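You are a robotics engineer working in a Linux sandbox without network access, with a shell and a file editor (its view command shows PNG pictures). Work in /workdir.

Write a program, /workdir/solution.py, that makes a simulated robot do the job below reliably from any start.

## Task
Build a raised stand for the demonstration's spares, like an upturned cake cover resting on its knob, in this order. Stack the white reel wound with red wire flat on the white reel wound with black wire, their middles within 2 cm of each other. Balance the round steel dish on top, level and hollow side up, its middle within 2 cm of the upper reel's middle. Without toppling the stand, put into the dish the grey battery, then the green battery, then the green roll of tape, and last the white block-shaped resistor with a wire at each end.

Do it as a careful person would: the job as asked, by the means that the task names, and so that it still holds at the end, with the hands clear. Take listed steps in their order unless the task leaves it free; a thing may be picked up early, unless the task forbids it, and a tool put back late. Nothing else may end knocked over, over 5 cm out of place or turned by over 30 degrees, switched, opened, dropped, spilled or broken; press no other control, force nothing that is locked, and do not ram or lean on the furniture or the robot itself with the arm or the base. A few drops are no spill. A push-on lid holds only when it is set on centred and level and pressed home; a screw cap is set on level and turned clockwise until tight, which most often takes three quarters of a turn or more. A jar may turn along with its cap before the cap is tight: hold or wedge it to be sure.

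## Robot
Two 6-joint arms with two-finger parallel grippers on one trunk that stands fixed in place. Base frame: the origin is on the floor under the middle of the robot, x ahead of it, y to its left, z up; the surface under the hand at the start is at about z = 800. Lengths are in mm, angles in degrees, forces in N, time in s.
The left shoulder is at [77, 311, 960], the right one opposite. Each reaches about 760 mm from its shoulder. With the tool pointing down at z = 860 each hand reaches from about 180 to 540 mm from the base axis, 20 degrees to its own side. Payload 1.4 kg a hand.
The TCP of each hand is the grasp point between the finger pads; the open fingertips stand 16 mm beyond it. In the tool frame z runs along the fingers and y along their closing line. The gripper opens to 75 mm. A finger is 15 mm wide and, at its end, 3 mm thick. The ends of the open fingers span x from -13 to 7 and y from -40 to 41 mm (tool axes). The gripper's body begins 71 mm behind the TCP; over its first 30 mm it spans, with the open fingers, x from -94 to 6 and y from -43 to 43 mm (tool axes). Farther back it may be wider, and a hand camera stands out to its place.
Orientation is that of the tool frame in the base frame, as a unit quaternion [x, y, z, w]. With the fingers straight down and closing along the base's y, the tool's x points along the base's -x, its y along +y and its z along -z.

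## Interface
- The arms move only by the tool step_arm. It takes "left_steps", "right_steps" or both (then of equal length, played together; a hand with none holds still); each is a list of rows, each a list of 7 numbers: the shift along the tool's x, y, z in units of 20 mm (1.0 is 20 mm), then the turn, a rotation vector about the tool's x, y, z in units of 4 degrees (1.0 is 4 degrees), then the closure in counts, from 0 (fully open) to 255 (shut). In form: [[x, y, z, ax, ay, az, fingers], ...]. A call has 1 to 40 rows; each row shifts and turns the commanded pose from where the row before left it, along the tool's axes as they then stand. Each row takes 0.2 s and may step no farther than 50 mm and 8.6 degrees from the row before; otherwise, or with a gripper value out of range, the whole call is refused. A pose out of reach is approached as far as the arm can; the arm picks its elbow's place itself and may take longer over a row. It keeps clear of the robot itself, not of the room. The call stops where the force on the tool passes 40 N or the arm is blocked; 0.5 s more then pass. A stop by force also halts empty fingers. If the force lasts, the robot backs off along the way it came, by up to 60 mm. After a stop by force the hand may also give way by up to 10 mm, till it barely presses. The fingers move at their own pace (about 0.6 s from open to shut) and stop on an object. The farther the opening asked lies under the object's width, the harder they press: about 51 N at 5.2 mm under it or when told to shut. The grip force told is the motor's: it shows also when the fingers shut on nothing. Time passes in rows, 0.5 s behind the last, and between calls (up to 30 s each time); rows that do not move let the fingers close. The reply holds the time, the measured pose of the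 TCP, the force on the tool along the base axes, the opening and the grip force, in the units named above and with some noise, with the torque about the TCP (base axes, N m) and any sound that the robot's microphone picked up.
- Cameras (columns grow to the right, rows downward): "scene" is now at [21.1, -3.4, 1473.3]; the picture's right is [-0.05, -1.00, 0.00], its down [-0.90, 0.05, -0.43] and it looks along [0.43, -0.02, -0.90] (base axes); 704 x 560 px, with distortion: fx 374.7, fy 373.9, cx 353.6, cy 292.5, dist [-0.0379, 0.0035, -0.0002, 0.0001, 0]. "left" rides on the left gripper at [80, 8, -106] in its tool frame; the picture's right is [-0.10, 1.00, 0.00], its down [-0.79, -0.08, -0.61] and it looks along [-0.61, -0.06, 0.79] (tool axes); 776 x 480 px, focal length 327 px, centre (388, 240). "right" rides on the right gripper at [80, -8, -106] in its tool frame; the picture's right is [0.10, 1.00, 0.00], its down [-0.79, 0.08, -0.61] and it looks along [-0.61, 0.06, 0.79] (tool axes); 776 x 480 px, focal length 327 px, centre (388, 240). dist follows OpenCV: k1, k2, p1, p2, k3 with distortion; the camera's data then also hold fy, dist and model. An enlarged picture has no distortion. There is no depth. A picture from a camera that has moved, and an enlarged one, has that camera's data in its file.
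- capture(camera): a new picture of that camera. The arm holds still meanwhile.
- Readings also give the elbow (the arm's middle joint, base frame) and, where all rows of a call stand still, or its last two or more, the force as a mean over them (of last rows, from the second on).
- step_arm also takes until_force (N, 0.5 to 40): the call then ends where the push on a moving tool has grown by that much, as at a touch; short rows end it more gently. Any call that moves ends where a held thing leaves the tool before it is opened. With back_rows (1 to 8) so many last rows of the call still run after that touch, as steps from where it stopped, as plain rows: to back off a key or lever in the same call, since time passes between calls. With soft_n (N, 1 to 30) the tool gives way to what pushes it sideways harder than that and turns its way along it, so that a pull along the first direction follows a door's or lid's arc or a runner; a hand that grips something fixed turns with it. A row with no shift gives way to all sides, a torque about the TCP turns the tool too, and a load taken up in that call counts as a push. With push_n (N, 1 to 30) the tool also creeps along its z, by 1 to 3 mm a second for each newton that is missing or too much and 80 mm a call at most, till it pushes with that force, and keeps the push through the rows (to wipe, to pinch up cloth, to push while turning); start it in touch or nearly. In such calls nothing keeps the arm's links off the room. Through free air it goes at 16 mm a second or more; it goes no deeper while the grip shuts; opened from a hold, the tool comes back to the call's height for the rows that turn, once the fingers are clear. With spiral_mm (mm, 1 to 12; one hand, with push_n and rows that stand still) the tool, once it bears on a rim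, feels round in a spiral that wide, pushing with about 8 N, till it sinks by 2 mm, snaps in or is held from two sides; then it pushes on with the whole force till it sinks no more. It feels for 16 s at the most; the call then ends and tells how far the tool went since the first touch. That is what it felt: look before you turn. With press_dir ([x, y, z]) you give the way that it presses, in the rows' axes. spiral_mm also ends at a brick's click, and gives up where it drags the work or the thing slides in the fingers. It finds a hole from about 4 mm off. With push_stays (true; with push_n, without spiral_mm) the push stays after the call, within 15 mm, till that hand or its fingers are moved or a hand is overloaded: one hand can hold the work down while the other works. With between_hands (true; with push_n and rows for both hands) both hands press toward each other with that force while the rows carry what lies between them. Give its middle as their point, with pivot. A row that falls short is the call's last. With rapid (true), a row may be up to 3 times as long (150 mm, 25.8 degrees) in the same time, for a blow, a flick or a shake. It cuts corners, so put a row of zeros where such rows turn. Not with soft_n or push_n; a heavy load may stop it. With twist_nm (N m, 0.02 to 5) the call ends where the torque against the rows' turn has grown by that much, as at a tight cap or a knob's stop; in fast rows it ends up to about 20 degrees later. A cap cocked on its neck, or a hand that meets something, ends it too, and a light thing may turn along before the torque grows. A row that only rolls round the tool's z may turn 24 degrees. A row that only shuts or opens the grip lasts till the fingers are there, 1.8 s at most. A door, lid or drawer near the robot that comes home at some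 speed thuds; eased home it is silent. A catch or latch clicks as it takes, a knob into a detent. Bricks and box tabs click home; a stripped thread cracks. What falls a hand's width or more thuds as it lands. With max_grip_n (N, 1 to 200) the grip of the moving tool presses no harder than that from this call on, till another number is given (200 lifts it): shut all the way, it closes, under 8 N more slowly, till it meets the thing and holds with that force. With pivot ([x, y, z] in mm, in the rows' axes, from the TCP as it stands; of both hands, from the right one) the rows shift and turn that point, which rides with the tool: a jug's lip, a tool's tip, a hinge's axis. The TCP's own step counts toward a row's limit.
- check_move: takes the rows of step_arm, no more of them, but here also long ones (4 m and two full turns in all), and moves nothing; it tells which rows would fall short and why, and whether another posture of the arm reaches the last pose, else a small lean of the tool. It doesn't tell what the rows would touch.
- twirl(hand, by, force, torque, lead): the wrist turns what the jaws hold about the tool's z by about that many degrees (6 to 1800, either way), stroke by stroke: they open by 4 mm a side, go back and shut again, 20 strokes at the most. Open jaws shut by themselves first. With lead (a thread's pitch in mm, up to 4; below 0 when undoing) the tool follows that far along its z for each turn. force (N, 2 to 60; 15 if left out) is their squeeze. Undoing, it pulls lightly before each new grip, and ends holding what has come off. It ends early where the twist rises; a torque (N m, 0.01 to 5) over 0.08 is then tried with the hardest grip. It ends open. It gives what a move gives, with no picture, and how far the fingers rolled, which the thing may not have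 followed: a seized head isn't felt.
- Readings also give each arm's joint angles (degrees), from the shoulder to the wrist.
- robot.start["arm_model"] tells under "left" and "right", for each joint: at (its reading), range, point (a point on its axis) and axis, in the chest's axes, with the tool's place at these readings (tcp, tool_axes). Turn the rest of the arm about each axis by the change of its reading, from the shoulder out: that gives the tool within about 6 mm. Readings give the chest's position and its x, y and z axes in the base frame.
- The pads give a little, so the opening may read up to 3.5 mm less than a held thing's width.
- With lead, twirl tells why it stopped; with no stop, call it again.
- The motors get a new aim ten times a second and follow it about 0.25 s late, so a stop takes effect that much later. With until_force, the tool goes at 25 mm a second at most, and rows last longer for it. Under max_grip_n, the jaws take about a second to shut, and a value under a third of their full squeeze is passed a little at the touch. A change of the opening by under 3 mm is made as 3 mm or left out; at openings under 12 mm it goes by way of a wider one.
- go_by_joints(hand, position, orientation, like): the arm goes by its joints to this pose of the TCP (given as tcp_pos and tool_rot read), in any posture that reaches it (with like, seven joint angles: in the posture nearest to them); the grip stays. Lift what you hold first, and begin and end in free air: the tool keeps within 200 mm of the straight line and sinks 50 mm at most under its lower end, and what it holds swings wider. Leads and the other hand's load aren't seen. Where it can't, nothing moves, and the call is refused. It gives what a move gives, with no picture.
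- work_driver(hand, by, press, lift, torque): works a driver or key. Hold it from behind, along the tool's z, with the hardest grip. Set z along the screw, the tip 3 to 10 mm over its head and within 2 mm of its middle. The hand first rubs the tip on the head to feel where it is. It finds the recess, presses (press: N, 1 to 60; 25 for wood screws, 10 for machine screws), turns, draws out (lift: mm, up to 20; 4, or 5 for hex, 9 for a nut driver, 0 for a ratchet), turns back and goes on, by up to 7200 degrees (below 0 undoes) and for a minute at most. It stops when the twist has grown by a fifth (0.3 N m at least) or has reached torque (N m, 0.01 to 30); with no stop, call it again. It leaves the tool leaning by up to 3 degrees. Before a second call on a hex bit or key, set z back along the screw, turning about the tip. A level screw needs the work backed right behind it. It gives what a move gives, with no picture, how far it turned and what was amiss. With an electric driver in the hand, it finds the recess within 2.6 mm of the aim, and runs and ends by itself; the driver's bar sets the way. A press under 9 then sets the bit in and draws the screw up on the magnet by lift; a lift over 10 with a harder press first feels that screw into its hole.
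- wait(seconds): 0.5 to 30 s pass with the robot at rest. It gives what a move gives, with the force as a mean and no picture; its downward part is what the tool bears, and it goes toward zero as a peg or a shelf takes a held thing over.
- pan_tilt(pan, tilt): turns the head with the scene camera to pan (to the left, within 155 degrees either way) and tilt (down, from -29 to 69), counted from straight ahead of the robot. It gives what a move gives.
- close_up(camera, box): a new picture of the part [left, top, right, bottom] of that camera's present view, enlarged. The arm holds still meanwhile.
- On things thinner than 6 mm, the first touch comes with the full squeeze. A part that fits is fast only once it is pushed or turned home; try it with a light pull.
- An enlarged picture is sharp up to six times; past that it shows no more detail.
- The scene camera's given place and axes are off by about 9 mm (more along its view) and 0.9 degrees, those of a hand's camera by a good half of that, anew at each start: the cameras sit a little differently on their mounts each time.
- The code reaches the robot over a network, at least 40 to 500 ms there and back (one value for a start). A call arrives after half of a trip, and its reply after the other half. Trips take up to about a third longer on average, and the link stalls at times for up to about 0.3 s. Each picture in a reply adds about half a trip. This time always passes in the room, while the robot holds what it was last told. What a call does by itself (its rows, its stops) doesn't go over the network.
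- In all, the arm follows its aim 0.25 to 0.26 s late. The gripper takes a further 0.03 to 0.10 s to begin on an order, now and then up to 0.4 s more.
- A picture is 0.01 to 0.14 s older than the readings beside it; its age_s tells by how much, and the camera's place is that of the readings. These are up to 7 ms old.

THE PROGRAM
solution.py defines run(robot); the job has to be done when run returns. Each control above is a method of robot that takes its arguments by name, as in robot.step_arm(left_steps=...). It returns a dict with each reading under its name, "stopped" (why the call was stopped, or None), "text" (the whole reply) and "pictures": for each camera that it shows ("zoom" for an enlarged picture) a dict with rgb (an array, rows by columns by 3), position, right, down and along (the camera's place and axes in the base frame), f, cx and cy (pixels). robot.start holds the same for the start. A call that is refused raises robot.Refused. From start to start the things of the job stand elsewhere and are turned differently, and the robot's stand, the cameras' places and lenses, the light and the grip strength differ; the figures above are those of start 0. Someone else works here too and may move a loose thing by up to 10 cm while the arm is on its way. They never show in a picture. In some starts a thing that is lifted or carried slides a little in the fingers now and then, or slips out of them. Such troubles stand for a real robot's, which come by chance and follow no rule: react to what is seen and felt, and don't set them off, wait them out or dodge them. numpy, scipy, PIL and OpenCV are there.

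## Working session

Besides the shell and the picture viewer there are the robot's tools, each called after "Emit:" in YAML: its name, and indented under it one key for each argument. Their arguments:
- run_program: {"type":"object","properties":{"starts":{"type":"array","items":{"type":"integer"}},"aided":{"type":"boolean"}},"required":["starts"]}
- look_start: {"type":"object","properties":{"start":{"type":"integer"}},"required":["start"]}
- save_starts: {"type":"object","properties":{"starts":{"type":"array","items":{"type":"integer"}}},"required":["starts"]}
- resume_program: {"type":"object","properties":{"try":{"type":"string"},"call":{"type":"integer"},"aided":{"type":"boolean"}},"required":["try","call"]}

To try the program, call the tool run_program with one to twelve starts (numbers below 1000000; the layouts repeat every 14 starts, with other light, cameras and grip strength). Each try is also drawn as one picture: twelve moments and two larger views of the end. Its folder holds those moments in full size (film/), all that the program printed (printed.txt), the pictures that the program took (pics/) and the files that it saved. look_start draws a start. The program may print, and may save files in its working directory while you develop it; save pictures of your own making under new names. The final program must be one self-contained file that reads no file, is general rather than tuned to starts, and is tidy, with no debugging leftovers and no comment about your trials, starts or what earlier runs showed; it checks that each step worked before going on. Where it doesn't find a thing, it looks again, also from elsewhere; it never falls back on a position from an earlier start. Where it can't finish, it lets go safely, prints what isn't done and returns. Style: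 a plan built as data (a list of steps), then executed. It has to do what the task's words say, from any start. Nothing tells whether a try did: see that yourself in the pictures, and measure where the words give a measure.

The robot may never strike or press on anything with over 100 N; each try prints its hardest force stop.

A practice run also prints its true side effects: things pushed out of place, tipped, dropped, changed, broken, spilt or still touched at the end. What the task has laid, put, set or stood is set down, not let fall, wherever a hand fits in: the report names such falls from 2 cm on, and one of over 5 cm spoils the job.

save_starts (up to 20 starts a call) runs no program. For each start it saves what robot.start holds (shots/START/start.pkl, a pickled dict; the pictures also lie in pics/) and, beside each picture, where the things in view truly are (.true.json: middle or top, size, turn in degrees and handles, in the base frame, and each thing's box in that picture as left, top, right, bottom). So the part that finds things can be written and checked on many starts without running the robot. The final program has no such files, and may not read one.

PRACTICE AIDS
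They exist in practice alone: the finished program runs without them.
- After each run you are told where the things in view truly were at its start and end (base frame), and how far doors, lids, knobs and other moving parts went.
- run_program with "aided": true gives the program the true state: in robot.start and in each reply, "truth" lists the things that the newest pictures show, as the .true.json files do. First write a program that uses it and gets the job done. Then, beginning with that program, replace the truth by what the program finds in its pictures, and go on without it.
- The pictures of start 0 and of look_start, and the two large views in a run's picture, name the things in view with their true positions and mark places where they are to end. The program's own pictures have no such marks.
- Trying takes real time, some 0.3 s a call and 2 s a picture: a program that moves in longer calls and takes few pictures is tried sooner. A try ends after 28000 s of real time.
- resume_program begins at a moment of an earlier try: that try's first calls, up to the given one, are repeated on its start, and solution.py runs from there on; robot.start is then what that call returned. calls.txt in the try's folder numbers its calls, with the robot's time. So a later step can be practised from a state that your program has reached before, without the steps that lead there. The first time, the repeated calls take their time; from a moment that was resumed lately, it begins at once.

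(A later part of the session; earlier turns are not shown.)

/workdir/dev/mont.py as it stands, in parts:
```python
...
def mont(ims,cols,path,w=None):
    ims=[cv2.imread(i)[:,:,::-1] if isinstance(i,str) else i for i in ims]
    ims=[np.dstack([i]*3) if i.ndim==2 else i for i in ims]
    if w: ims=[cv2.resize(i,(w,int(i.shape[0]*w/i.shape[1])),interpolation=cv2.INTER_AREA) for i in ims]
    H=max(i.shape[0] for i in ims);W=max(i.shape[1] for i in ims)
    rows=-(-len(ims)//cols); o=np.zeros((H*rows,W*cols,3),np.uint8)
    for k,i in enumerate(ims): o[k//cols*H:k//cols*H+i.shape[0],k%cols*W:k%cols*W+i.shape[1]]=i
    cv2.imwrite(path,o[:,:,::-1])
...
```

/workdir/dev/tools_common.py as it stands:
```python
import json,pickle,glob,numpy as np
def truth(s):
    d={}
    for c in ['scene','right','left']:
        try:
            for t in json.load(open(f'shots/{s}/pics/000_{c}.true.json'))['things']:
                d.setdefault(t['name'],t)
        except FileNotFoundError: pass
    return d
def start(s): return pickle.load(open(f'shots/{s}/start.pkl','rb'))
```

View /tmp/a.png

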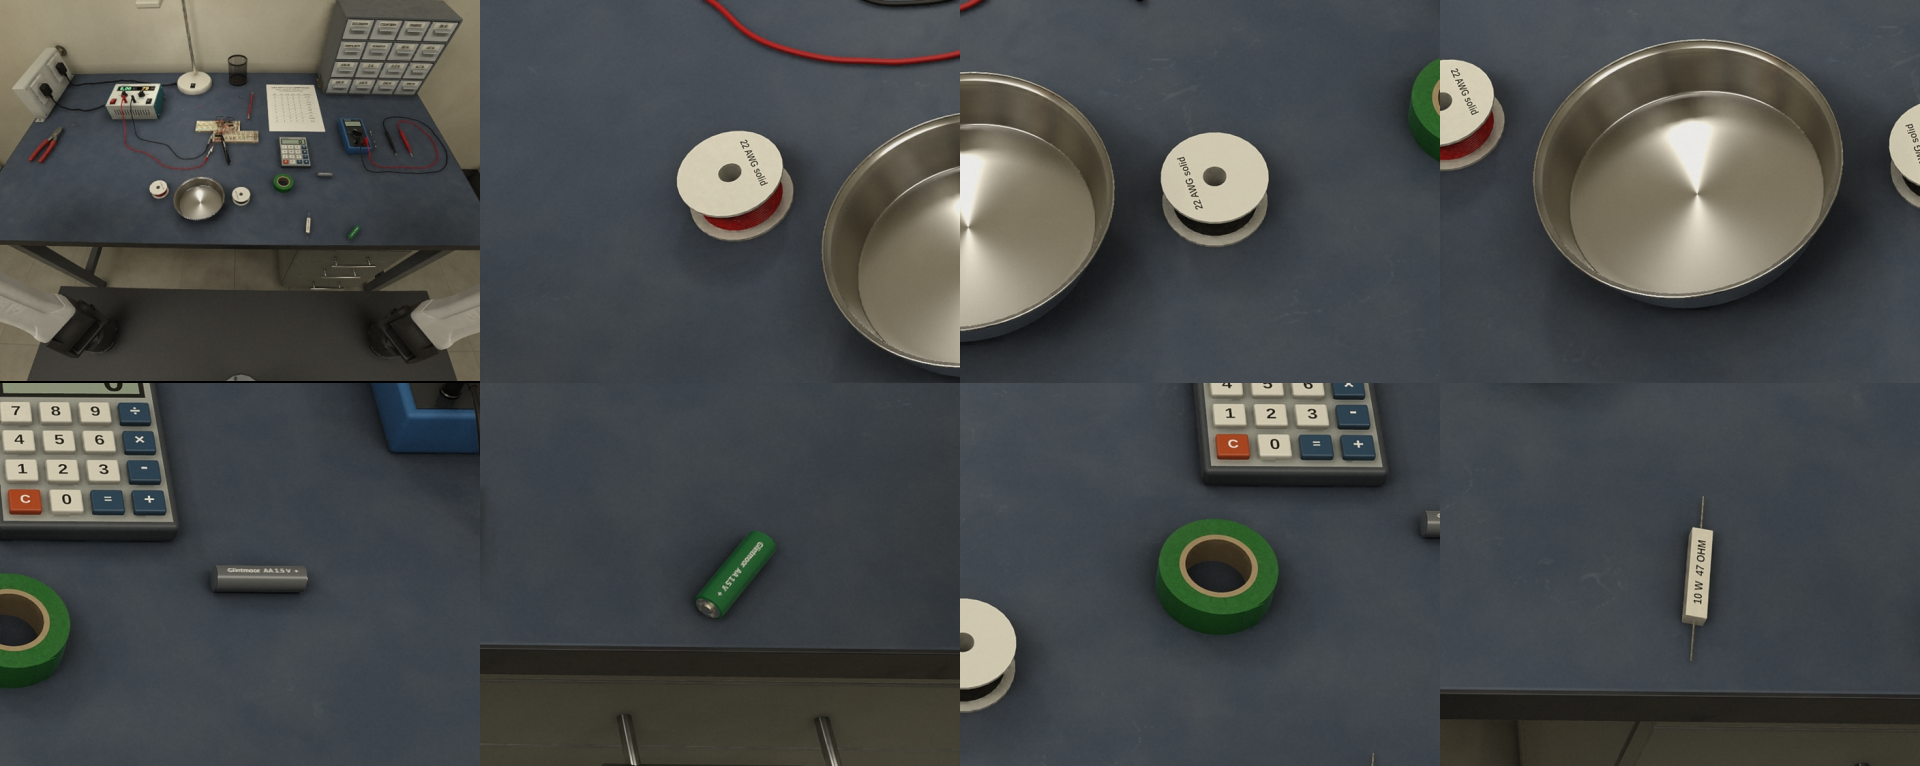

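View /tmp/b.png

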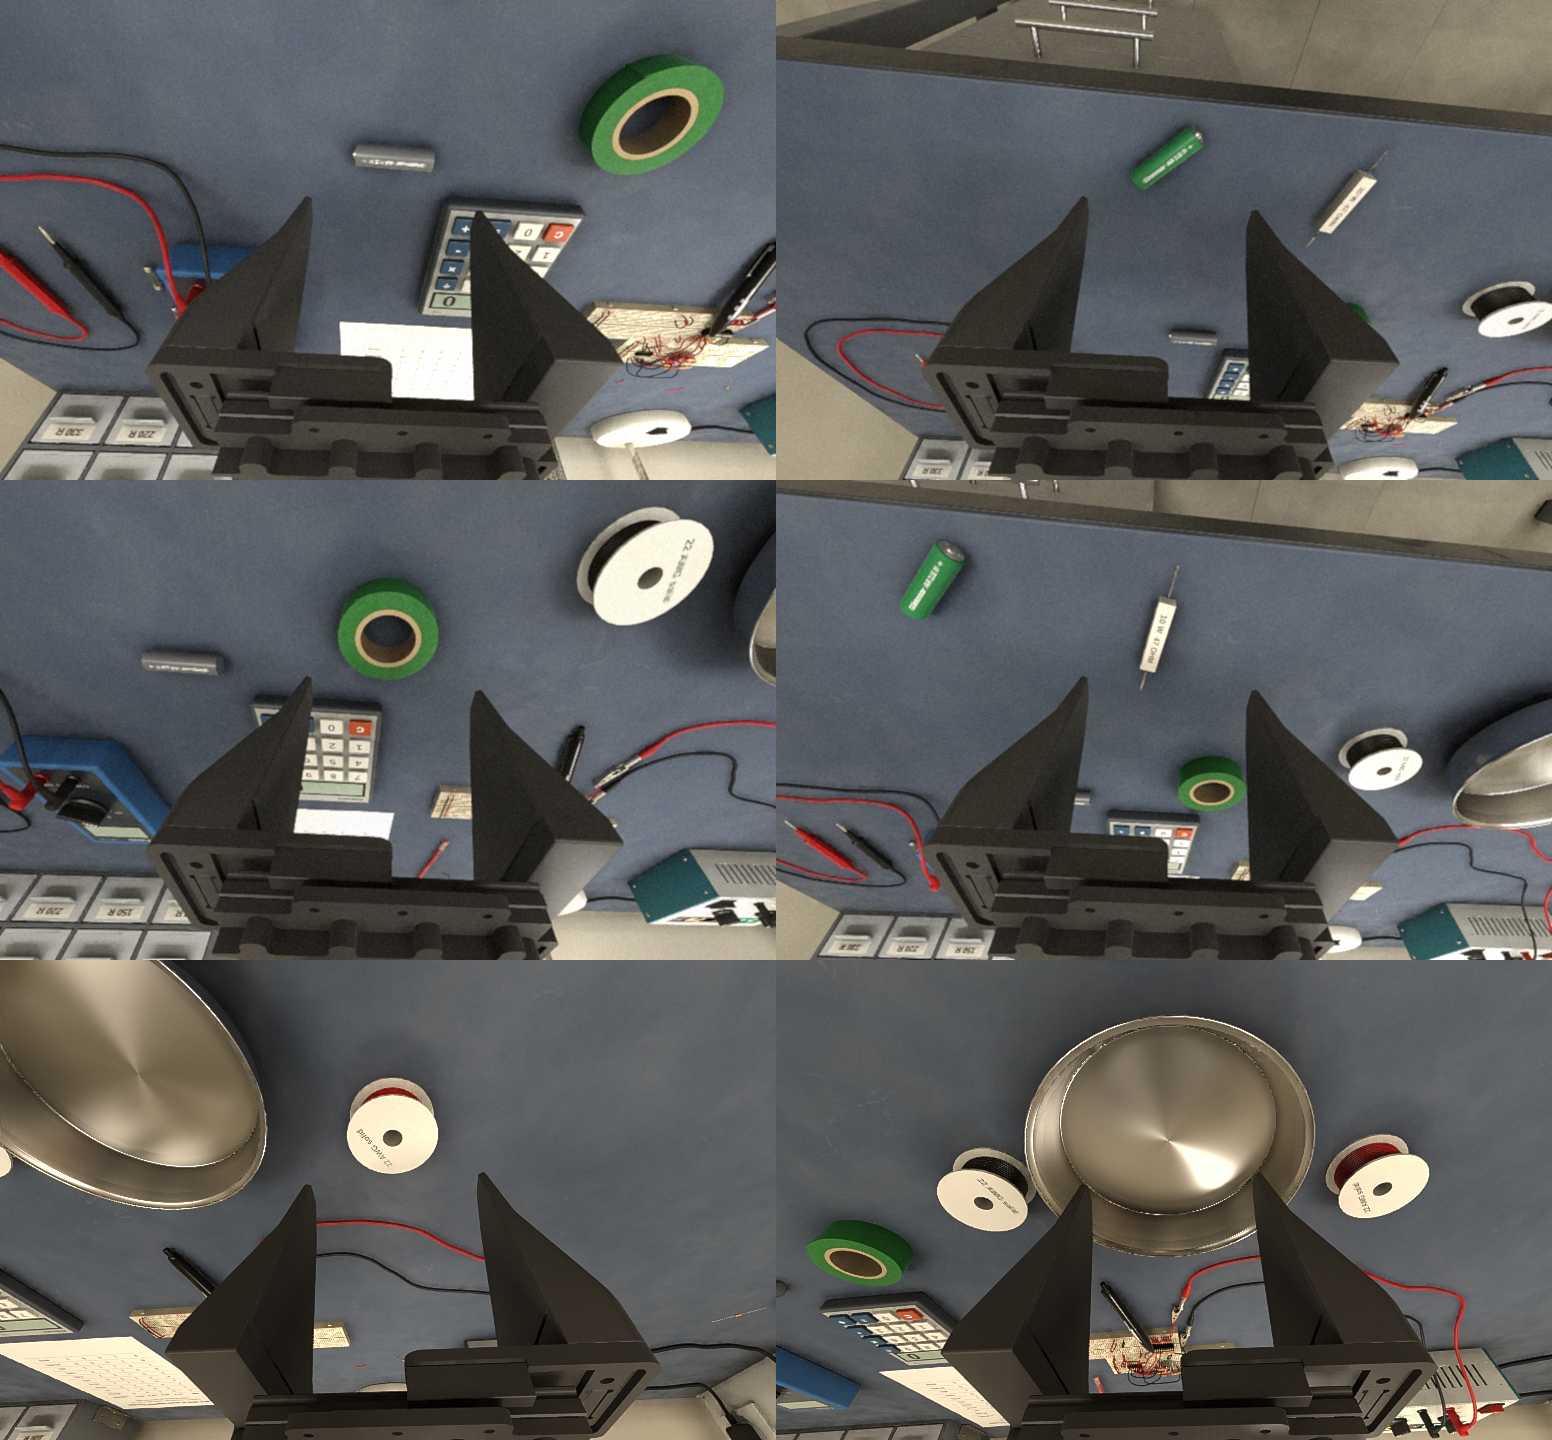

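View /tmp/c.png

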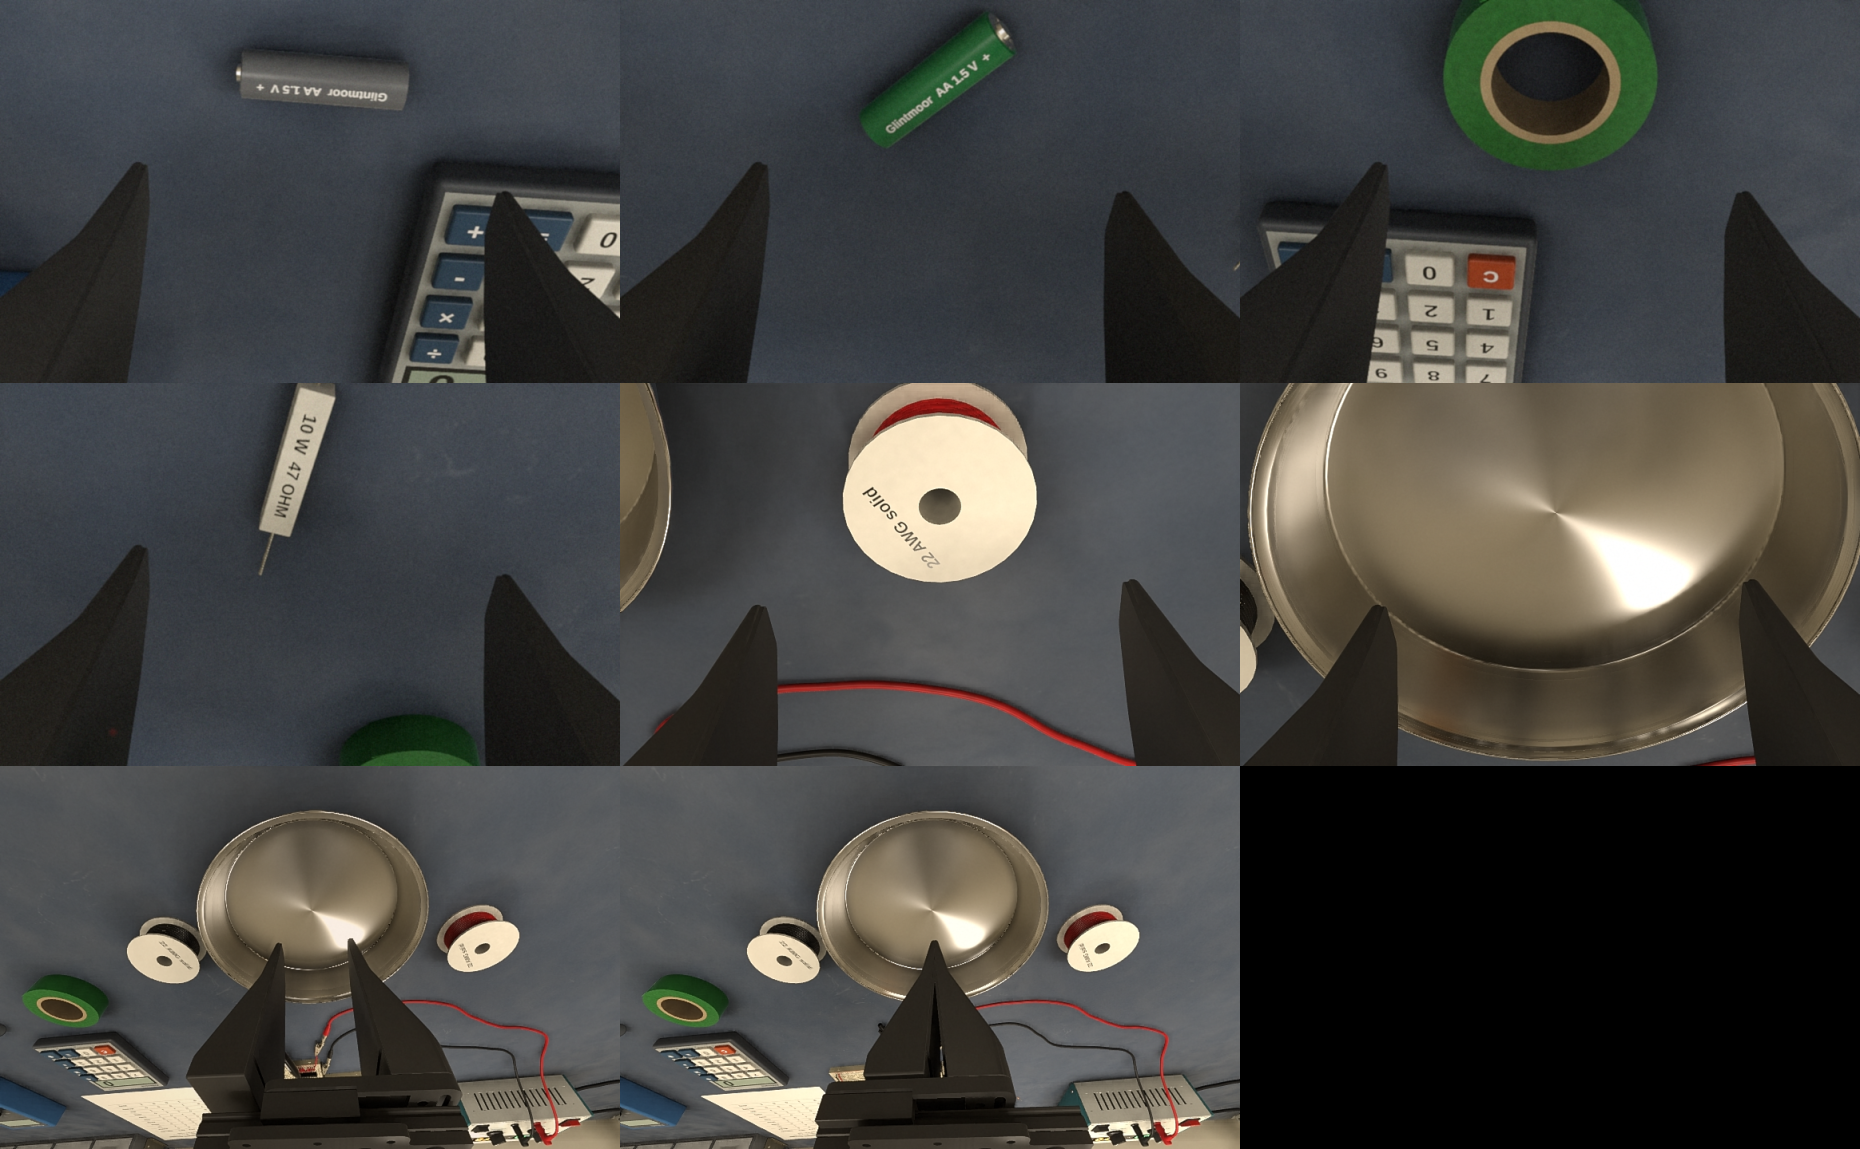

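```bash
cd /workdir; cat > solution.py <<'E'
import numpy as np, pickle
from scipy.spatial.transform import Rotation as Rot
np.set_printoptions(precision=1,suppress=True,linewidth=200)
def down(yaw,lean=0,side=0):
    R0=np.array([[-1,0,0],[0,1,0],[0,0,-1.]])
    return Rot.from_euler('z',yaw,degrees=True).as_matrix()@Rot.from_euler('y',-lean,degrees=True).as_matrix()@Rot.from_euler('x',side,degrees=True).as_matrix()@R0
LOG=[]
def run(robot):
    st={'r':robot.start}; cmd={}
    def rec(tag,r):
        st['r']={**st['r'],**r,'cmd':dict(cmd)}; LOG.append((tag,st['r'])); return r
    def pose(h): return np.array(st['r'][h+'_tcp_pos']),Rot.from_quat(st['r'][h+'_tool_rot']).as_matrix()
    def show(tag,h):
        a,b=pose(h); r=st['r']; p,R=cmd[h]
        print(tag,r['t'],a,a-p,np.degrees(Rot.from_matrix(b@R.T).as_rotvec()),r[h+'_ft_force'],r['stopped'])
    def rows(p0,R0,p1,R1,g=0,step=30,ang=7,hold=0):
        rv=Rot.from_matrix(R0.T@R1).as_rotvec()
        n=int(max(1,np.ceil(np.linalg.norm(p1-p0)/step),np.ceil(np.degrees(np.linalg.norm(rv))/ang)))
        out=[];R=R0
        for i in range(n):
            out.append([*(R.T@(p1-p0)/n/20),*(np.degrees(rv)/n/4),g]); R=R@Rot.from_rotvec(rv/n).as_matrix()
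        return [[float(v) for v in r] for r in out]+[[0,0,0,0,0,0,g]]*hold
    def go(h,p,R,g=0,**k):
        p=np.array(p,float); rr=rows(*cmd[h],p,R,g,**k); cmd[h]=(p,R)
        r=rec('move',robot.step_arm(**{h+'_steps':rr})); show('go',h); return r
    def jump(h,p,R):
        cmd[h]=(np.array(p,float),R)
        rec('jump',robot.go_by_joints(hand=h,position=[float(v) for v in p],orientation=[float(v) for v in Rot.from_matrix(R).as_quat()])); show('jump',h)
    rec('start',robot.start)
    for h,s in (('left',1),('right',-1)):
        cmd[h]=pose(h); p,R=pose(h); go(h,[p[0],p[1],1000],R)
        jump(h,[220,s*560,1000],down(s*50))
    rec('pan',robot.pan_tilt(pan=0,tilt=58))
    r=rec('scene',robot.capture(camera='scene'))
    T={t['name']:t for t in r['truth']}; P=r['pictures']['scene']
    def px(X):
        d=np.array(X)-P['position']; return np.array([P['cx'],P['cy']])+P['f']*np.array([d@P['right'],d@P['down']])/(d@P['along'])
    def zoom(tag,X,w=58):
        c=px(X); return rec(tag,robot.close_up(camera='scene',box=[int(c[0]-w),int(c[1]-.8*w),int(c[0]+w),int(c[1]+.8*w)]))
    for n in T:
        if 'size' in T[n] and 'plug' not in n and 'clip' not in n and 'pen' != n[-3:] and 'switch' not in n: zoom('zoom '+n,T[n]['centre'])
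    for y in (330,110,-110,-330): zoom('tile',[440,y,800],110)
    rng=np.random.default_rng(0)
    for h,s,names in (('right',-1,('grey penlight cell','green penlight cell','insulating tape','cement power resistor','black reel of hook-up wire')),('left',1,('red reel of hook-up wire','steel parts dish','black reel of hook-up wire'))):
        for n in names:
            c=np.array(T[n]['centre']); a=np.degrees(np.arctan2(c[1]-s*300,c[0]-60))
            for yaw,z in ((rng.uniform(-80,0),930),(rng.uniform(0,80),885)):
                d=np.array([np.cos(np.radians(a)),np.sin(np.radians(a)),0]); rr=np.hypot(c[0]-60,c[1]-s*300)
                R=Rot.from_rotvec(np.cross([0,0,-1],d)*np.radians(np.clip((rr-400)/5,0,40))).as_matrix()@down(a+yaw,15)
                go(h,np.r_[c[:2],z]-20*d,R,hold=1)
                rec('hand '+h,robot.capture(camera=h))
            if n==names[0]:
                go(h,[380,s*330,920],down(0,0),hold=1)
                for g in (0,128,255,0):
                    go(h,*cmd[h],g=g,hold=4)
                    rec(f'fing {h} {g}',robot.close_up(camera=h,box=[268,140,508,288]))
        if h=='right':
            for name,R in (('side',np.array([[1,0,0],[0,0,-1],[0,1,0.]]).T),('front',np.array([[0,0,1],[1,0,0],[0,1,0.]]).T)):
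                R=Rot.from_euler('y',-35,degrees=True).as_matrix()@R
                try:
                    go(h,[330,-200,1000],down(30,10)); jump(h,[330,30,1060],R); zoom('geom '+name,[330,-20,1060],80)
                except robot.Refused as e: print(e)
            jump(h,[330,-200,1000],down(30,10))
        go(h,[cmd[h][0][0]-60,cmd[h][0][1],960],cmd[h][1])
        go(h,[220,s*560,1000],down(s*50))
    pickle.dump(LOG,open('log.pkl','wb'))
E
```

```text
(no output)
```

Emit:
run_program:
  starts: [1]
  aided: true

```text
start 1: the program ran to its end; ended at 122 s after 76 calls; force stops 0; side effects: none; picture: runs/005_start1/film.png
truly, at the start (base frame, mm): red reel of hook-up wire middle [471.0, 292.0, 812.0], turned -160.0 degrees; black reel of hook-up wire middle [430.0, -30.0, 812.0], turned -90.0 degrees; steel parts dish middle [457.0, 108.0, 821.0], turned 84.0 degrees; grey penlight cell middle [494.0, -283.0, 807.0], turned 80.0 degrees; green penlight cell middle [399.0, -391.0, 807.0], turned 100.0 degrees; insulating tape middle [498.0, -115.0, 809.0], turned 77.0 degrees; cement power resistor middle [376.0, -92.0, 804.0], turned -97.0 degrees; calculator clear key middle [591.0, -141.0, 816.0], slid to -0.0 (shut 0.0, open 2.0); calculator zero key middle [591.0, -164.0, 816.0], slid to -0.0 (shut 0.0, open 2.0); calculator equals key middle [591.0, -187.0, 816.0], slid to -0.0 (shut 0.0, open 2.0); calculator plus key middle [591.0, -210.0, 816.0], slid to -0.0 (shut 0.0, open 2.0); red supply lead middle [661.0, 338.0, 814.0]; calculator one key middle [614.0, -141.0, 816.0], slid to -0.0 (shut 0.0, open 2.0); calculator two key middle [614.0, -164.0, 816.0], slid to -0.0 (shut 0.0, open 2.0); calculator three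 key middle [614.0, -187.0, 816.0], slid to -0.0 (shut 0.0, open 2.0); calculator minus key middle [614.0, -210.0, 816.0], slid to -0.0 (shut 0.0, open 2.0)
truly, at the end (base frame, mm): red reel of hook-up wire middle [471.0, 292.0, 812.0], turned -160.0 degrees; black reel of hook-up wire middle [430.0, -30.0, 812.0], turned -90.0 degrees; steel parts dish middle [457.0, 108.0, 821.0], turned 84.0 degrees; grey penlight cell middle [494.0, -283.0, 807.0], turned 80.0 degrees; green penlight cell middle [399.0, -391.0, 807.0], turned 100.0 degrees; insulating tape middle [498.0, -115.0, 809.0], turned 77.0 degrees; cement power resistor middle [376.0, -92.0, 804.0], turned -97.0 degrees
truly, parts that move: calculator clear key slides from 0 (shut) to 2 (open) mm: -0 at the start, -0 to -0 on the way, -0 at the end; calculator zero key slides from 0 (shut) to 2 (open) mm: -0 at the start, -0 to -0 on the way, -0 at the end; calculator equals key slides from 0 (shut) to 2 (open) mm: -0 at the start, -0 to -0 on the way, -0 at the end; calculator plus key slides from 0 (shut) to 2 (open) mm: -0 at the start, -0 to -0 on the way, -0 at the end; calculator one key slides from 0 (shut) to 2 (open) mm: -0 at the start, -0 to -0 on the way, -0 at the end; calculator two key slides from 0 (shut) to 2 (open) mm: -0 at the start, -0 to -0 on the way, -0 at the end; calculator three key slides from 0 (shut) to 2 (open) mm: -0 at the start, -0 to -0 on the way, -0 at the end; calculator minus key slides from 0 (shut) to 2 (open) mm: -0 at the start, -0 to -0 on the way, -0 at the end
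] [1.6, 1.0, -0.1] None
go 32.8 [ 378.9 -328.4  916.9] [-1.1  1.6 -3.1] [0.3 0.6 0.3] [0.8, 0.6, -0.7] None
go 35.9 [ 378.9 -329.3  917.2] [-1.1  0.7 -2.8] [0.1 0.6 0.1] [-2.4, 1.0, -1.7] None
go 40.5 [ 382.3 -384.7  928.1] [ 2.6  1.1 -1.9] [ 0.4 -0.2  0.5] [4.1, -0.3, 0.9] None
go 44.6 [ 380.4 -386.2  888.8] [ 0.7 -0.4  3.8] [-0.2 -0.4 -0.3] [0.3, 0.1, 2.3] None
go 48.4 [ 477.  -123.   932.2] [-2.6 -0.2  2.2] [0.3 0.  0.2] [-5.3, -2.4, -1.1] None
go 52.9 [ 478.5 -123.8  887.9] [-1.1 -1.   2.9] [-0.1 -0.3 -0.4] [-6.1, -2.1, -2.0] None
go 57.4 [ 357.6 -103.3  925.8] [-1.7 -0.3 -4.2] [-0.3  0.7  0.6] [-0.2, -0.7, -3.5] None
go 61.7 [ 360.6 -103.   889.3] [ 1.3 -0.   4.3] [ 0.3 -0.8 -0.3] [2.0, 2.0, 0.2] None
go 66.3 [412.9 -42.4 932.7] [-0.9 -0.6  2.7] [ 0.5 -0.1  0.3] [-3.4, -3.8, -1.6] None
go 71.2 [413.4 -43.5 888.8] [-0.4 -1.7  3.8] [ 0.1 -0.5 -0.3] [-3.6, -2.9, 0.3] None
go 75.1 [ 327.2 -198.7  996.1] [-2.8  1.3 -3.9] [0.  0.8 0.8] [0.8, -0.2, -1.4] None
it found no way there; nothing moved
go 77.1 [ 325.2 -197.  1023.3] [-4.8  3.  23.3] [  1.2  12.4 -11.1] [-3.0, -0.5, -1.8] None
it found no way there; nothing moved
jump 78.8 [ 331.7 -199.1  999.7] [ 1.7  0.9 -0.3] [ 0.5  0.4 -0.3] [4.3, 1.2, 3.1] None
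go 80.3 [ 271.2 -199.2  960.1] [1.2 0.8 0.1] [0.3 0.6 0.3] [4.4, 0.7, 2.5] None
go 83.8 [ 220.7 -557.9 1000.6] [0.7 2.1 0.6] [ 0.1 -0.7  0.5] [-2.7, 5.9, -3.4] None
go 87.6 [448.5 291.7 931. ] [-2.5 -0.7  1. ] [-0.3  0.2  0.2] [-5.2, -0.1, -2.5] None
go 89.9 [452.3 291.7 890.9] [ 1.3 -0.7  5.9] [-0.3 -0.3 -0.3] [0.8, 0.6, 2.0] None
go 92.2 [378.4 328.2 917. ] [-1.6 -1.8 -3. ] [-0.3  0.9  0. ] [-0.1, -0.3, -2.0] None
go 94.1 [378.5 328.3 917.1] [-1.5 -1.7 -2.9] [-0.3  0.9  0. ] [-0.2, -0.2, -2.8] None
go 97.0 [378.8 328.7 916.8] [-1.2 -1.3 -3.2] [-0.3  0.8  0.1] [1.3, -1.3, -0.9] None
go 99.7 [378.8 328.8 917.8] [-1.2 -1.2 -2.2] [-0.1  0.9  0. ] [1.2, 0.4, -1.6] None
go 102.6 [380.1 329.3 918.3] [ 0.1 -0.7 -1.7] [-0.1  0.5  0.1] [2.6, 0.2, -0.4] None
go 106.0 [436.9 118.8 931.2] [-2.1  2.1  1.2] [-0.   0.2  0.6] [-3.9, 2.4, 0.1] None
go 108.3 [440.6 115.7 891.2] [ 1.6 -1.   6.2] [-0.6 -0.3 -0.4] [0.2, 0.3, 1.8] None
go 111.2 [414.9 -13.9 933.5] [-0.2  2.8  3.5] [-0.2  0.1  0.5] [-0.1, -0.2, 0.7] None
go 114.1 [416.2 -17.7 892. ] [ 1.1 -1.   7. ] [-0.4 -0.3 -0.1] [0.2, 0.8, 2.1] None
go 116.4 [354.4 -16.  951.8] [-0.7  0.7 -8.2] [ 0.7  0.9 -0.2] [0.4, 0.5, -2.2] None
go 121.3 [ 220.3  557.2 1001. ] [ 0.3 -2.8  1. ] [ 0.3 -0.4 -0.1] [-3.1, -6.6, -3.5] None
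```

```bash
cd /workdir; python3 - <<'E'
import sys; sys.path.insert(0,'dev')
import pickle; from mont import mont
from tools_common import *; from kin import *
L=pickle.load(open('runs/005_start1/log.pkl','rb'))
g=lambda t:[list(r['pictures'].values())[0]['rgb'] for k,r in L if k.startswith(t) and r['pictures']]
f=g('fing')
mont([np.clip(255*(x/255.)**.6,0,255).astype(np.uint8) for x in (f[0],f[2],f[4],f[6])],2,'/tmp/a.png')
st=start(0); k=Kin(st['arm_model']['right'])
np.set_printoptions(precision=1,suppress=True)
rng=np.random.default_rng(0)
for p in ([380,-100,950],[350,-50,1000],[420,0,950]):
  for a in (30,45,60,90):
    for roll in (90,-90,0):
      R=down(a,75)@Rot.from_euler('z',roll,degrees=True).as_matrix()
      q,e=min((k.ik(np.array(p,float),R,q0) for q0 in (None,[30,30,0,100,-20,90,0])),key=lambda x:x[1])
      if e<1: print(p,a,roll,q)
E
```

```text
[380, -100, 950] 30 90 [ 21.9  -2.2   0.  162.9 -55.5  82.2  87.9]
[380, -100, 950] 30 -90 [ 44.8  -1.2   0.  161.7 -55.1 104.3 -86.1]
[380, -100, 950] 30 0 [ 33.3 -12.1   0.  156.2 -39.1  93.2   0.9]
[380, -100, 950] 45 90 [ 13.1   2.4   0.  157.  -52.   59.3  80.8]
[380, -100, 950] 45 -90 [ 33.8  -4.1   0.  164.5 -55.1  79.2 -92.9]
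[380, -100, 950] 45 0 [ 23.8 -10.7   0.  154.8 -38.1  69.5  -5.7]
[380, -100, 950] 60 90 [  8.    8.1   0.  147.6 -42.2  40.4  71.6]
[380, -100, 950] 60 -90 [  22.3   -3.6    0.   162.4  -50.1   53.8 -101.3]
[380, -100, 950] 60 0 [ 16.1  -6.1   0.  149.6 -33.1  47.9 -14. ]
[380, -100, 950] 90 90 [  6.2  24.2   0.  113.   20.9  16.2  22.6]
[380, -100, 950] 90 0 [  9.    9.9   0.  122.5  17.4  17.4 -58.5]
[350, -50, 1000] 30 90 [ 37.3 -16.9   0.  157.2 -35.2  97.   91.9]
[350, -50, 1000] 30 -90 [ 58.2  -9.8   0.  151.6 -34.9 117.2 -82.1]
[350, -50, 1000] 30 0 [ 47.5 -18.2   0.  146.6 -22.7 106.9   4.7]
[350, -50, 1000] 45 90 [ 26.9 -12.7   0.  154.2 -35.8  72.6  85.2]
[350, -50, 1000] 45 -90 [ 49.1 -15.6   0.  156.4 -35.8  93.9 -89. ]
[350, -50, 1000] 45 0 [ 38.1 -19.2   0.  147.4 -23.1  83.3  -1.8]
[350, -50, 1000] 60 90 [ 19.7  -5.5   0.  147.3 -32.4  51.4  77.6]
[350, -50, 1000] 60 -90 [ 37.8 -17.1   0.  157.  -33.7  68.6 -96. ]
[350, -50, 1000] 60 0 [ 29.3 -15.9   0.  144.6 -21.4  60.4  -8.8]
[350, -50, 1000] 90 90 [ 15.   11.7   0.  121.    3.3  21.1  45.9]
[350, -50, 1000] 90 0 [ 19.2  -1.2   0.  126.2   4.2  24.2 -36.7]
[420, 0, 950] 30 90 [ 36.8  13.9   0.  143.8 -52.6  96.6  91.8]
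[420, 0, 950] 30 -90 [ 52.4  17.3   0.  138.2 -49.4 111.6 -83.9]
[420, 0, 950] 30 0 [ 44.3   8.9   0.  135.8 -39.3 103.8   3.8]
[420, 0, 950] 45 90 [ 29.2  16.2   0.  140.2 -50.9  74.8  85.8]
[420, 0, 950] 45 -90 [ 45.3  14.4   0.  143.2 -52.5  90.3 -89.9]
[420, 0, 950] 45 0 [ 37.4   8.5   0.  136.5 -39.8  82.7  -2. ]
[420, 0, 950] 60 90 [ 23.6  20.4   0.  132.6 -44.6  55.   79.2]
[420, 0, 950] 60 -90 [ 37.1  13.6   0.  143.7 -51.1  67.9 -96.2]
[420, 0, 950] 60 0 [ 30.9  10.6   0.  133.2 -36.7  62.   -8.2]
[420, 0, 950] 90 90 [ 19.   32.5   0.  105.6  -8.7  24.1  53.1]
[420, 0, 950] 90 0 [ 22.7  20.6   0.  114.   -9.8  27.  -31.7]
```

View /tmp/a.png

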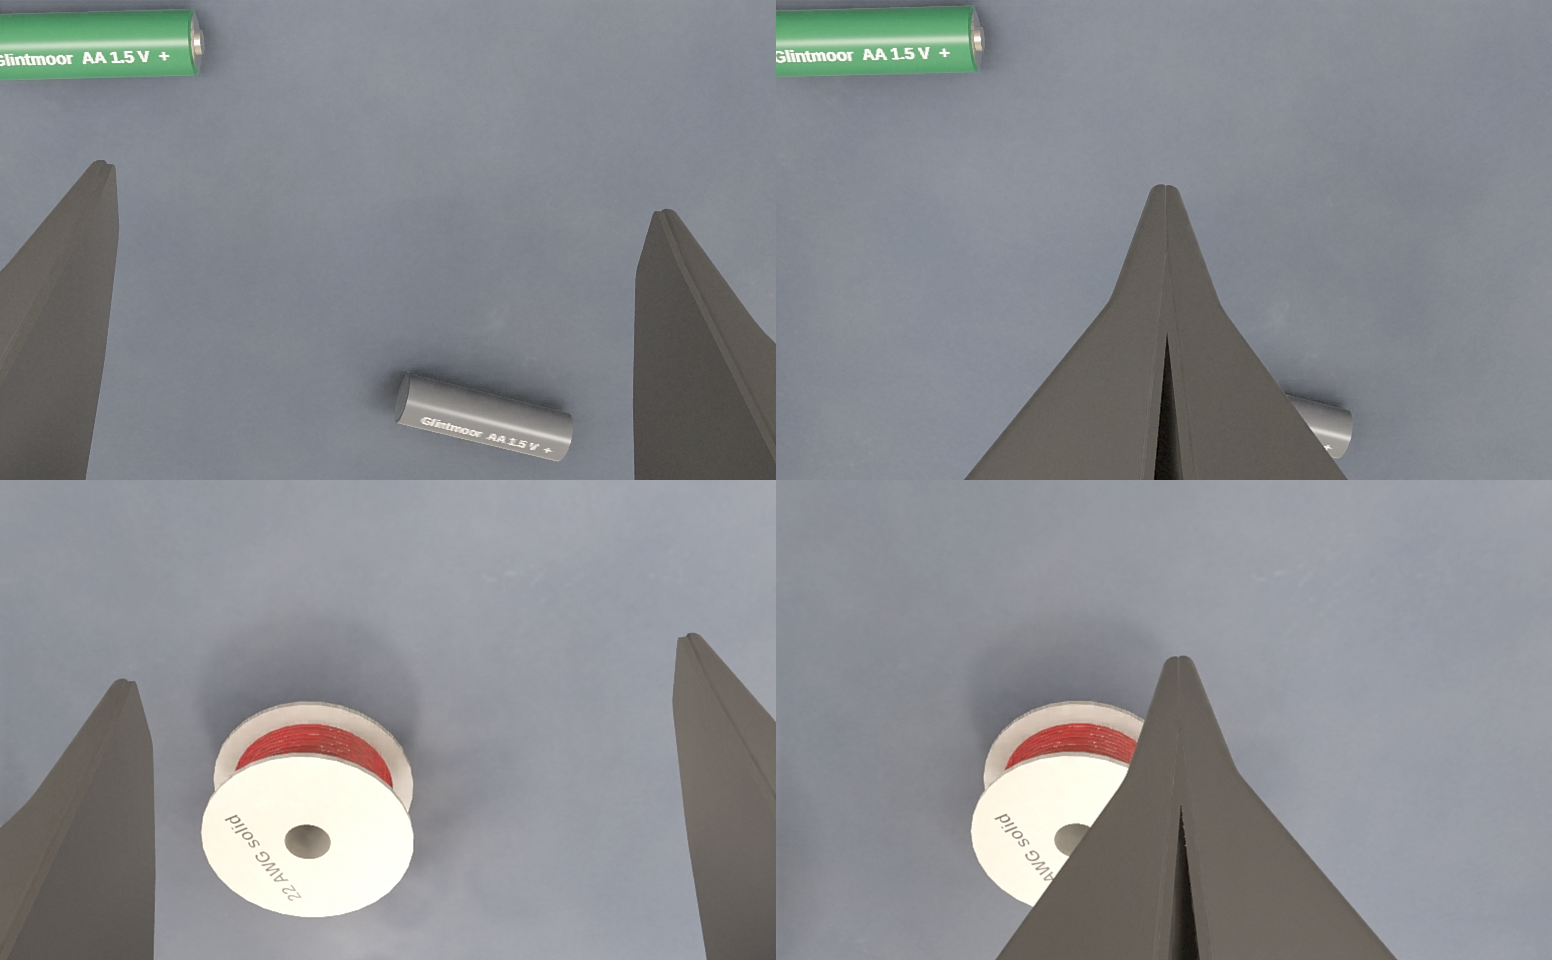

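```bash
cd /workdir; python3 - <<'E'
s=open('solution.py').read()
a=s.index("            for name,R in (('side'"); b=s.index("            jump(h,[330,-200,1000],down(30,10))")
s=s[:a]+"""            go(h,[330,-200,1000],down(30,10))
            for name,R in (('side',down(60,85)@Rot.from_euler('z',-70,degrees=True).as_matrix()),('front',down(60,85)@Rot.from_euler('z',20,degrees=True).as_matrix())):
                try:
                    jump(h,[380,-100,1000],R)
                    for g in (0,255):
                        go(h,*cmd[h],g=g,hold=4); zoom('geom '+name,[350,-130,1000],70)
                except robot.Refused as e: print(e)
            go(h,*cmd[h],g=0,hold=4)
"""+s[b:]
s=s.replace("show('go',h); ","")
open('solution.py','w').write(s)
E
```

```text
(no output)
```

Emit:
run_program:
  starts: [10]
  aided: true

```text
start 10: the program ran to its end; ended at 108 s after 84 calls; force stops 0; side effects: none; picture: runs/006_start10/film.png
truly, at the start (base frame, mm): red reel of hook-up wire middle [476.0, 383.0, 812.0], turned 125.0 degrees; black reel of hook-up wire middle [417.0, 29.0, 812.0], turned 25.0 degrees; steel parts dish middle [400.0, 162.0, 821.0], turned 95.0 degrees; grey penlight cell middle [422.0, -262.0, 807.0], turned 87.0 degrees; green penlight cell middle [397.0, -144.0, 807.0], turned -54.0 degrees; insulating tape middle [492.0, -102.0, 809.0], turned 58.0 degrees; cement power resistor middle [383.0, -42.0, 804.0], turned 16.0 degrees; calculator plus key middle [591.0, -160.0, 816.0], slid to -0.0 (shut 0.0, open 2.0); calculator equals key middle [591.0, -137.0, 816.0], slid to -0.0 (shut 0.0, open 2.0); calculator minus key middle [614.0, -160.0, 816.0], slid to -0.0 (shut 0.0, open 2.0); black meter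 lead plug middle [656.0, -337.0, 840.0], turned -90.0 degrees; red meter lead plug middle [656.0, -363.0, 840.0], turned -90.0 degrees; calculator zero key middle [591.0, -114.0, 816.0], slid to -0.0 (shut 0.0, open 2.0); calculator three key middle [614.0, -137.0, 816.0], slid to -0.0 (shut 0.0, open 2.0); calculator times key middle [636.0, -160.0, 816.0], slid to -0.0 (shut 0.0, open 2.0); calculator two key middle [614.0, -114.0, 816.0], slid to -0.0 (shut 0.0, open 2.0)
truly, at the end (base frame, mm): red reel of hook-up wire middle [476.0, 383.0, 812.0], turned 125.0 degrees; black reel of hook-up wire middle [417.0, 29.0, 812.0], turned 25.0 degrees; steel parts dish middle [400.0, 162.0, 821.0], turned 95.0 degrees; grey penlight cell middle [422.0, -262.0, 807.0], turned 87.0 degrees; green penlight cell middle [397.0, -144.0, 807.0], turned -54.0 degrees; insulating tape middle [492.0, -102.0, 809.0], turned 58.0 degrees; cement power resistor middle [383.0, -42.0, 804.0], turned 16.0 degrees
truly, parts that move: calculator plus key slides from 0 (shut) to 2 (open) mm: -0 at the start, -0 to -0 on the way, -0 at the end; calculator equals key slides from 0 (shut) to 2 (open) mm: -0 at the start, -0 to -0 on the way, -0 at the end; calculator minus key slides from 0 (shut) to 2 (open) mm: -0 at the start, -0 to -0 on the way, -0 at the end; calculator zero key slides from 0 (shut) to 2 (open) mm: -0 at the start, -0 to -0 on the way, -0 at the end; calculator three key slides from 0 (shut) to 2 (open) mm: -0 at the start, -0 to -0 on the way, -0 at the end; calculator times key slides from 0 (shut) to 2 (open) mm: -0 at the start, -0 to -0 on the way, -0 at the end; calculator two key slides from 0 (shut) to 2 (open) mm: -0 at the start, -0 to -0 on the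 way, -0 at the end; calculator clear key slides from 0 (shut) to 2 (open) mm: -0 at the start, -0 to -0 on the way, -0 at the end
jump 2.1 [ 219.2  558.9 1001. ] [-0.8 -1.1  1. ] [ 0.4  0.2 -0.2] [-3.5, -4.8, -3.9] None
jump 5.1 [ 221.1 -562.6  997. ] [ 1.1 -2.6 -3. ] [0.2 0.7 0.2] [4.3, -4.6, 3.0] None
jump 59.4 [382.  -99.  998.8] [ 2.   1.  -1.2] [-0.1  0.8 -0.3] [2.9, 2.4, 1.3] None
jump 65.1 [378.3 -99.5 999.5] [-1.7  0.5 -0.5] [-0.  -0.5 -0.2] [-3.9, 0.1, 1.0] None
jump 73.6 [ 328.5 -200.8  999.1] [-1.5 -0.8 -0.9] [ 0.4 -0.1 -0.5] [-6.7, -2.7, -3.5] None
```

```bash
cd /workdir; python3 - <<'E'
import sys; sys.path.insert(0,'dev')
import pickle,cv2,numpy as np; from mont import mont
from scipy.spatial.transform import Rotation as Rot
L=pickle.load(open('runs/006_start10/log.pkl','rb'))
ims=[]
for k,r in L:
    if k.startswith('geom'):
        z=r['pictures']['zoom']; p=np.array(r['right_tcp_pos']); R=Rot.from_quat(r['right_tool_rot']).as_matrix()
        d=p-z['position']; print(k,R.T@d/np.linalg.norm(d))
        # rectify onto tool plane
        a=0 if 'side' in k else 1
        u,v=np.meshgrid(np.arange(-110,30,.2),np.arange(-90,50,.2) if a==0 else np.arange(-70,70,.2))
        X=p+u[...,None]*R[:,2]+v[...,None]*R[:,a]-z['position']
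        x=z['cx']+z['f']*(X@z['right'])/(X@z['along']);y=z['cy']+z['f']*(X@z['down'])/(X@z['along'])
        im=cv2.remap(np.clip(255*(z['rgb']/255.)**.55,0,255).astype(np.uint8),x.astype('f4'),y.astype('f4'),1)
        for t in range(0,700,50): im[t,::4]=(255,255,0); im[::4,t]=(255,255,0)
        cv2.circle(im,(550,450 if a==0 else 350),4,(255,0,0),-1)
        ims.append(im)
mont(ims[1:],3,'/tmp/a.png',600)
E
```

```text
geom side [0.82033461 0.52780634 0.22016267]
geom side [0.82040059 0.52742141 0.22083821]
geom front [ 0.53767232 -0.81396479  0.21993136]
geom front [ 0.53832549 -0.81432853  0.21696708]
```

View /tmp/a.png

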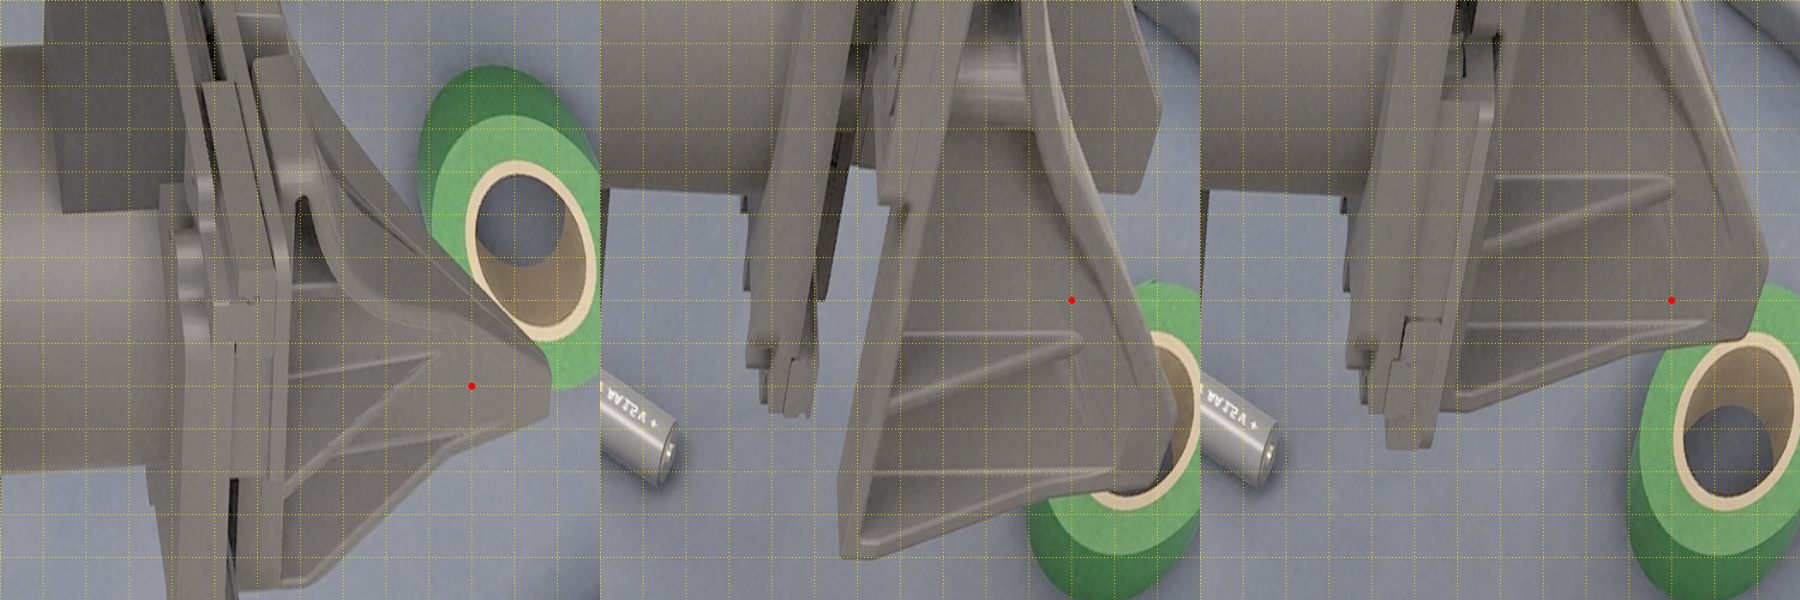

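```bash
cd /workdir; python3 - <<'E'
import sys; sys.path.insert(0,'dev')
import pickle,cv2,numpy as np; from mont import mont
from scipy.spatial.transform import Rotation as Rot
L=pickle.load(open('runs/006_start10/log.pkl','rb'))
ims=[];raw=[]
for k,r in L:
    if k.startswith('geom'):
        z=r['pictures']['zoom']; p=np.array(r['right_tcp_pos']); R=Rot.from_quat(r['right_tool_rot']).as_matrix()
        a=1 if 'side' in k else 0
        u,v=np.meshgrid(np.arange(-110,30,.2),np.arange(-110,30,.2) if a==0 else np.arange(-70,70,.2))
        X=p+u[...,None]*R[:,2]+v[...,None]*R[:,a]-z['position']
        x=z['cx']+z['f']*(X@z['right'])/(X@z['along']);y=z['cy']+z['f']*(X@z['down'])/(X@z['along'])
        g=np.clip(255*(z['rgb']/255.)**.55,0,255).astype(np.uint8)
        im=cv2.remap(g,x.astype('f4'),y.astype('f4'),1)
        for t in range(0,700,50): im[t,::4]=(255,255,0); im[::4,t]=(255,255,0)
        cv2.circle(im,(550,550 if a==0 else 350),4,(255,0,0),-1)
        ims.append(im); raw.append(g)
mont([ims[3],ims[0],raw[2]],3,'/tmp/a.png',600)
E
```

```text
(no output)
```

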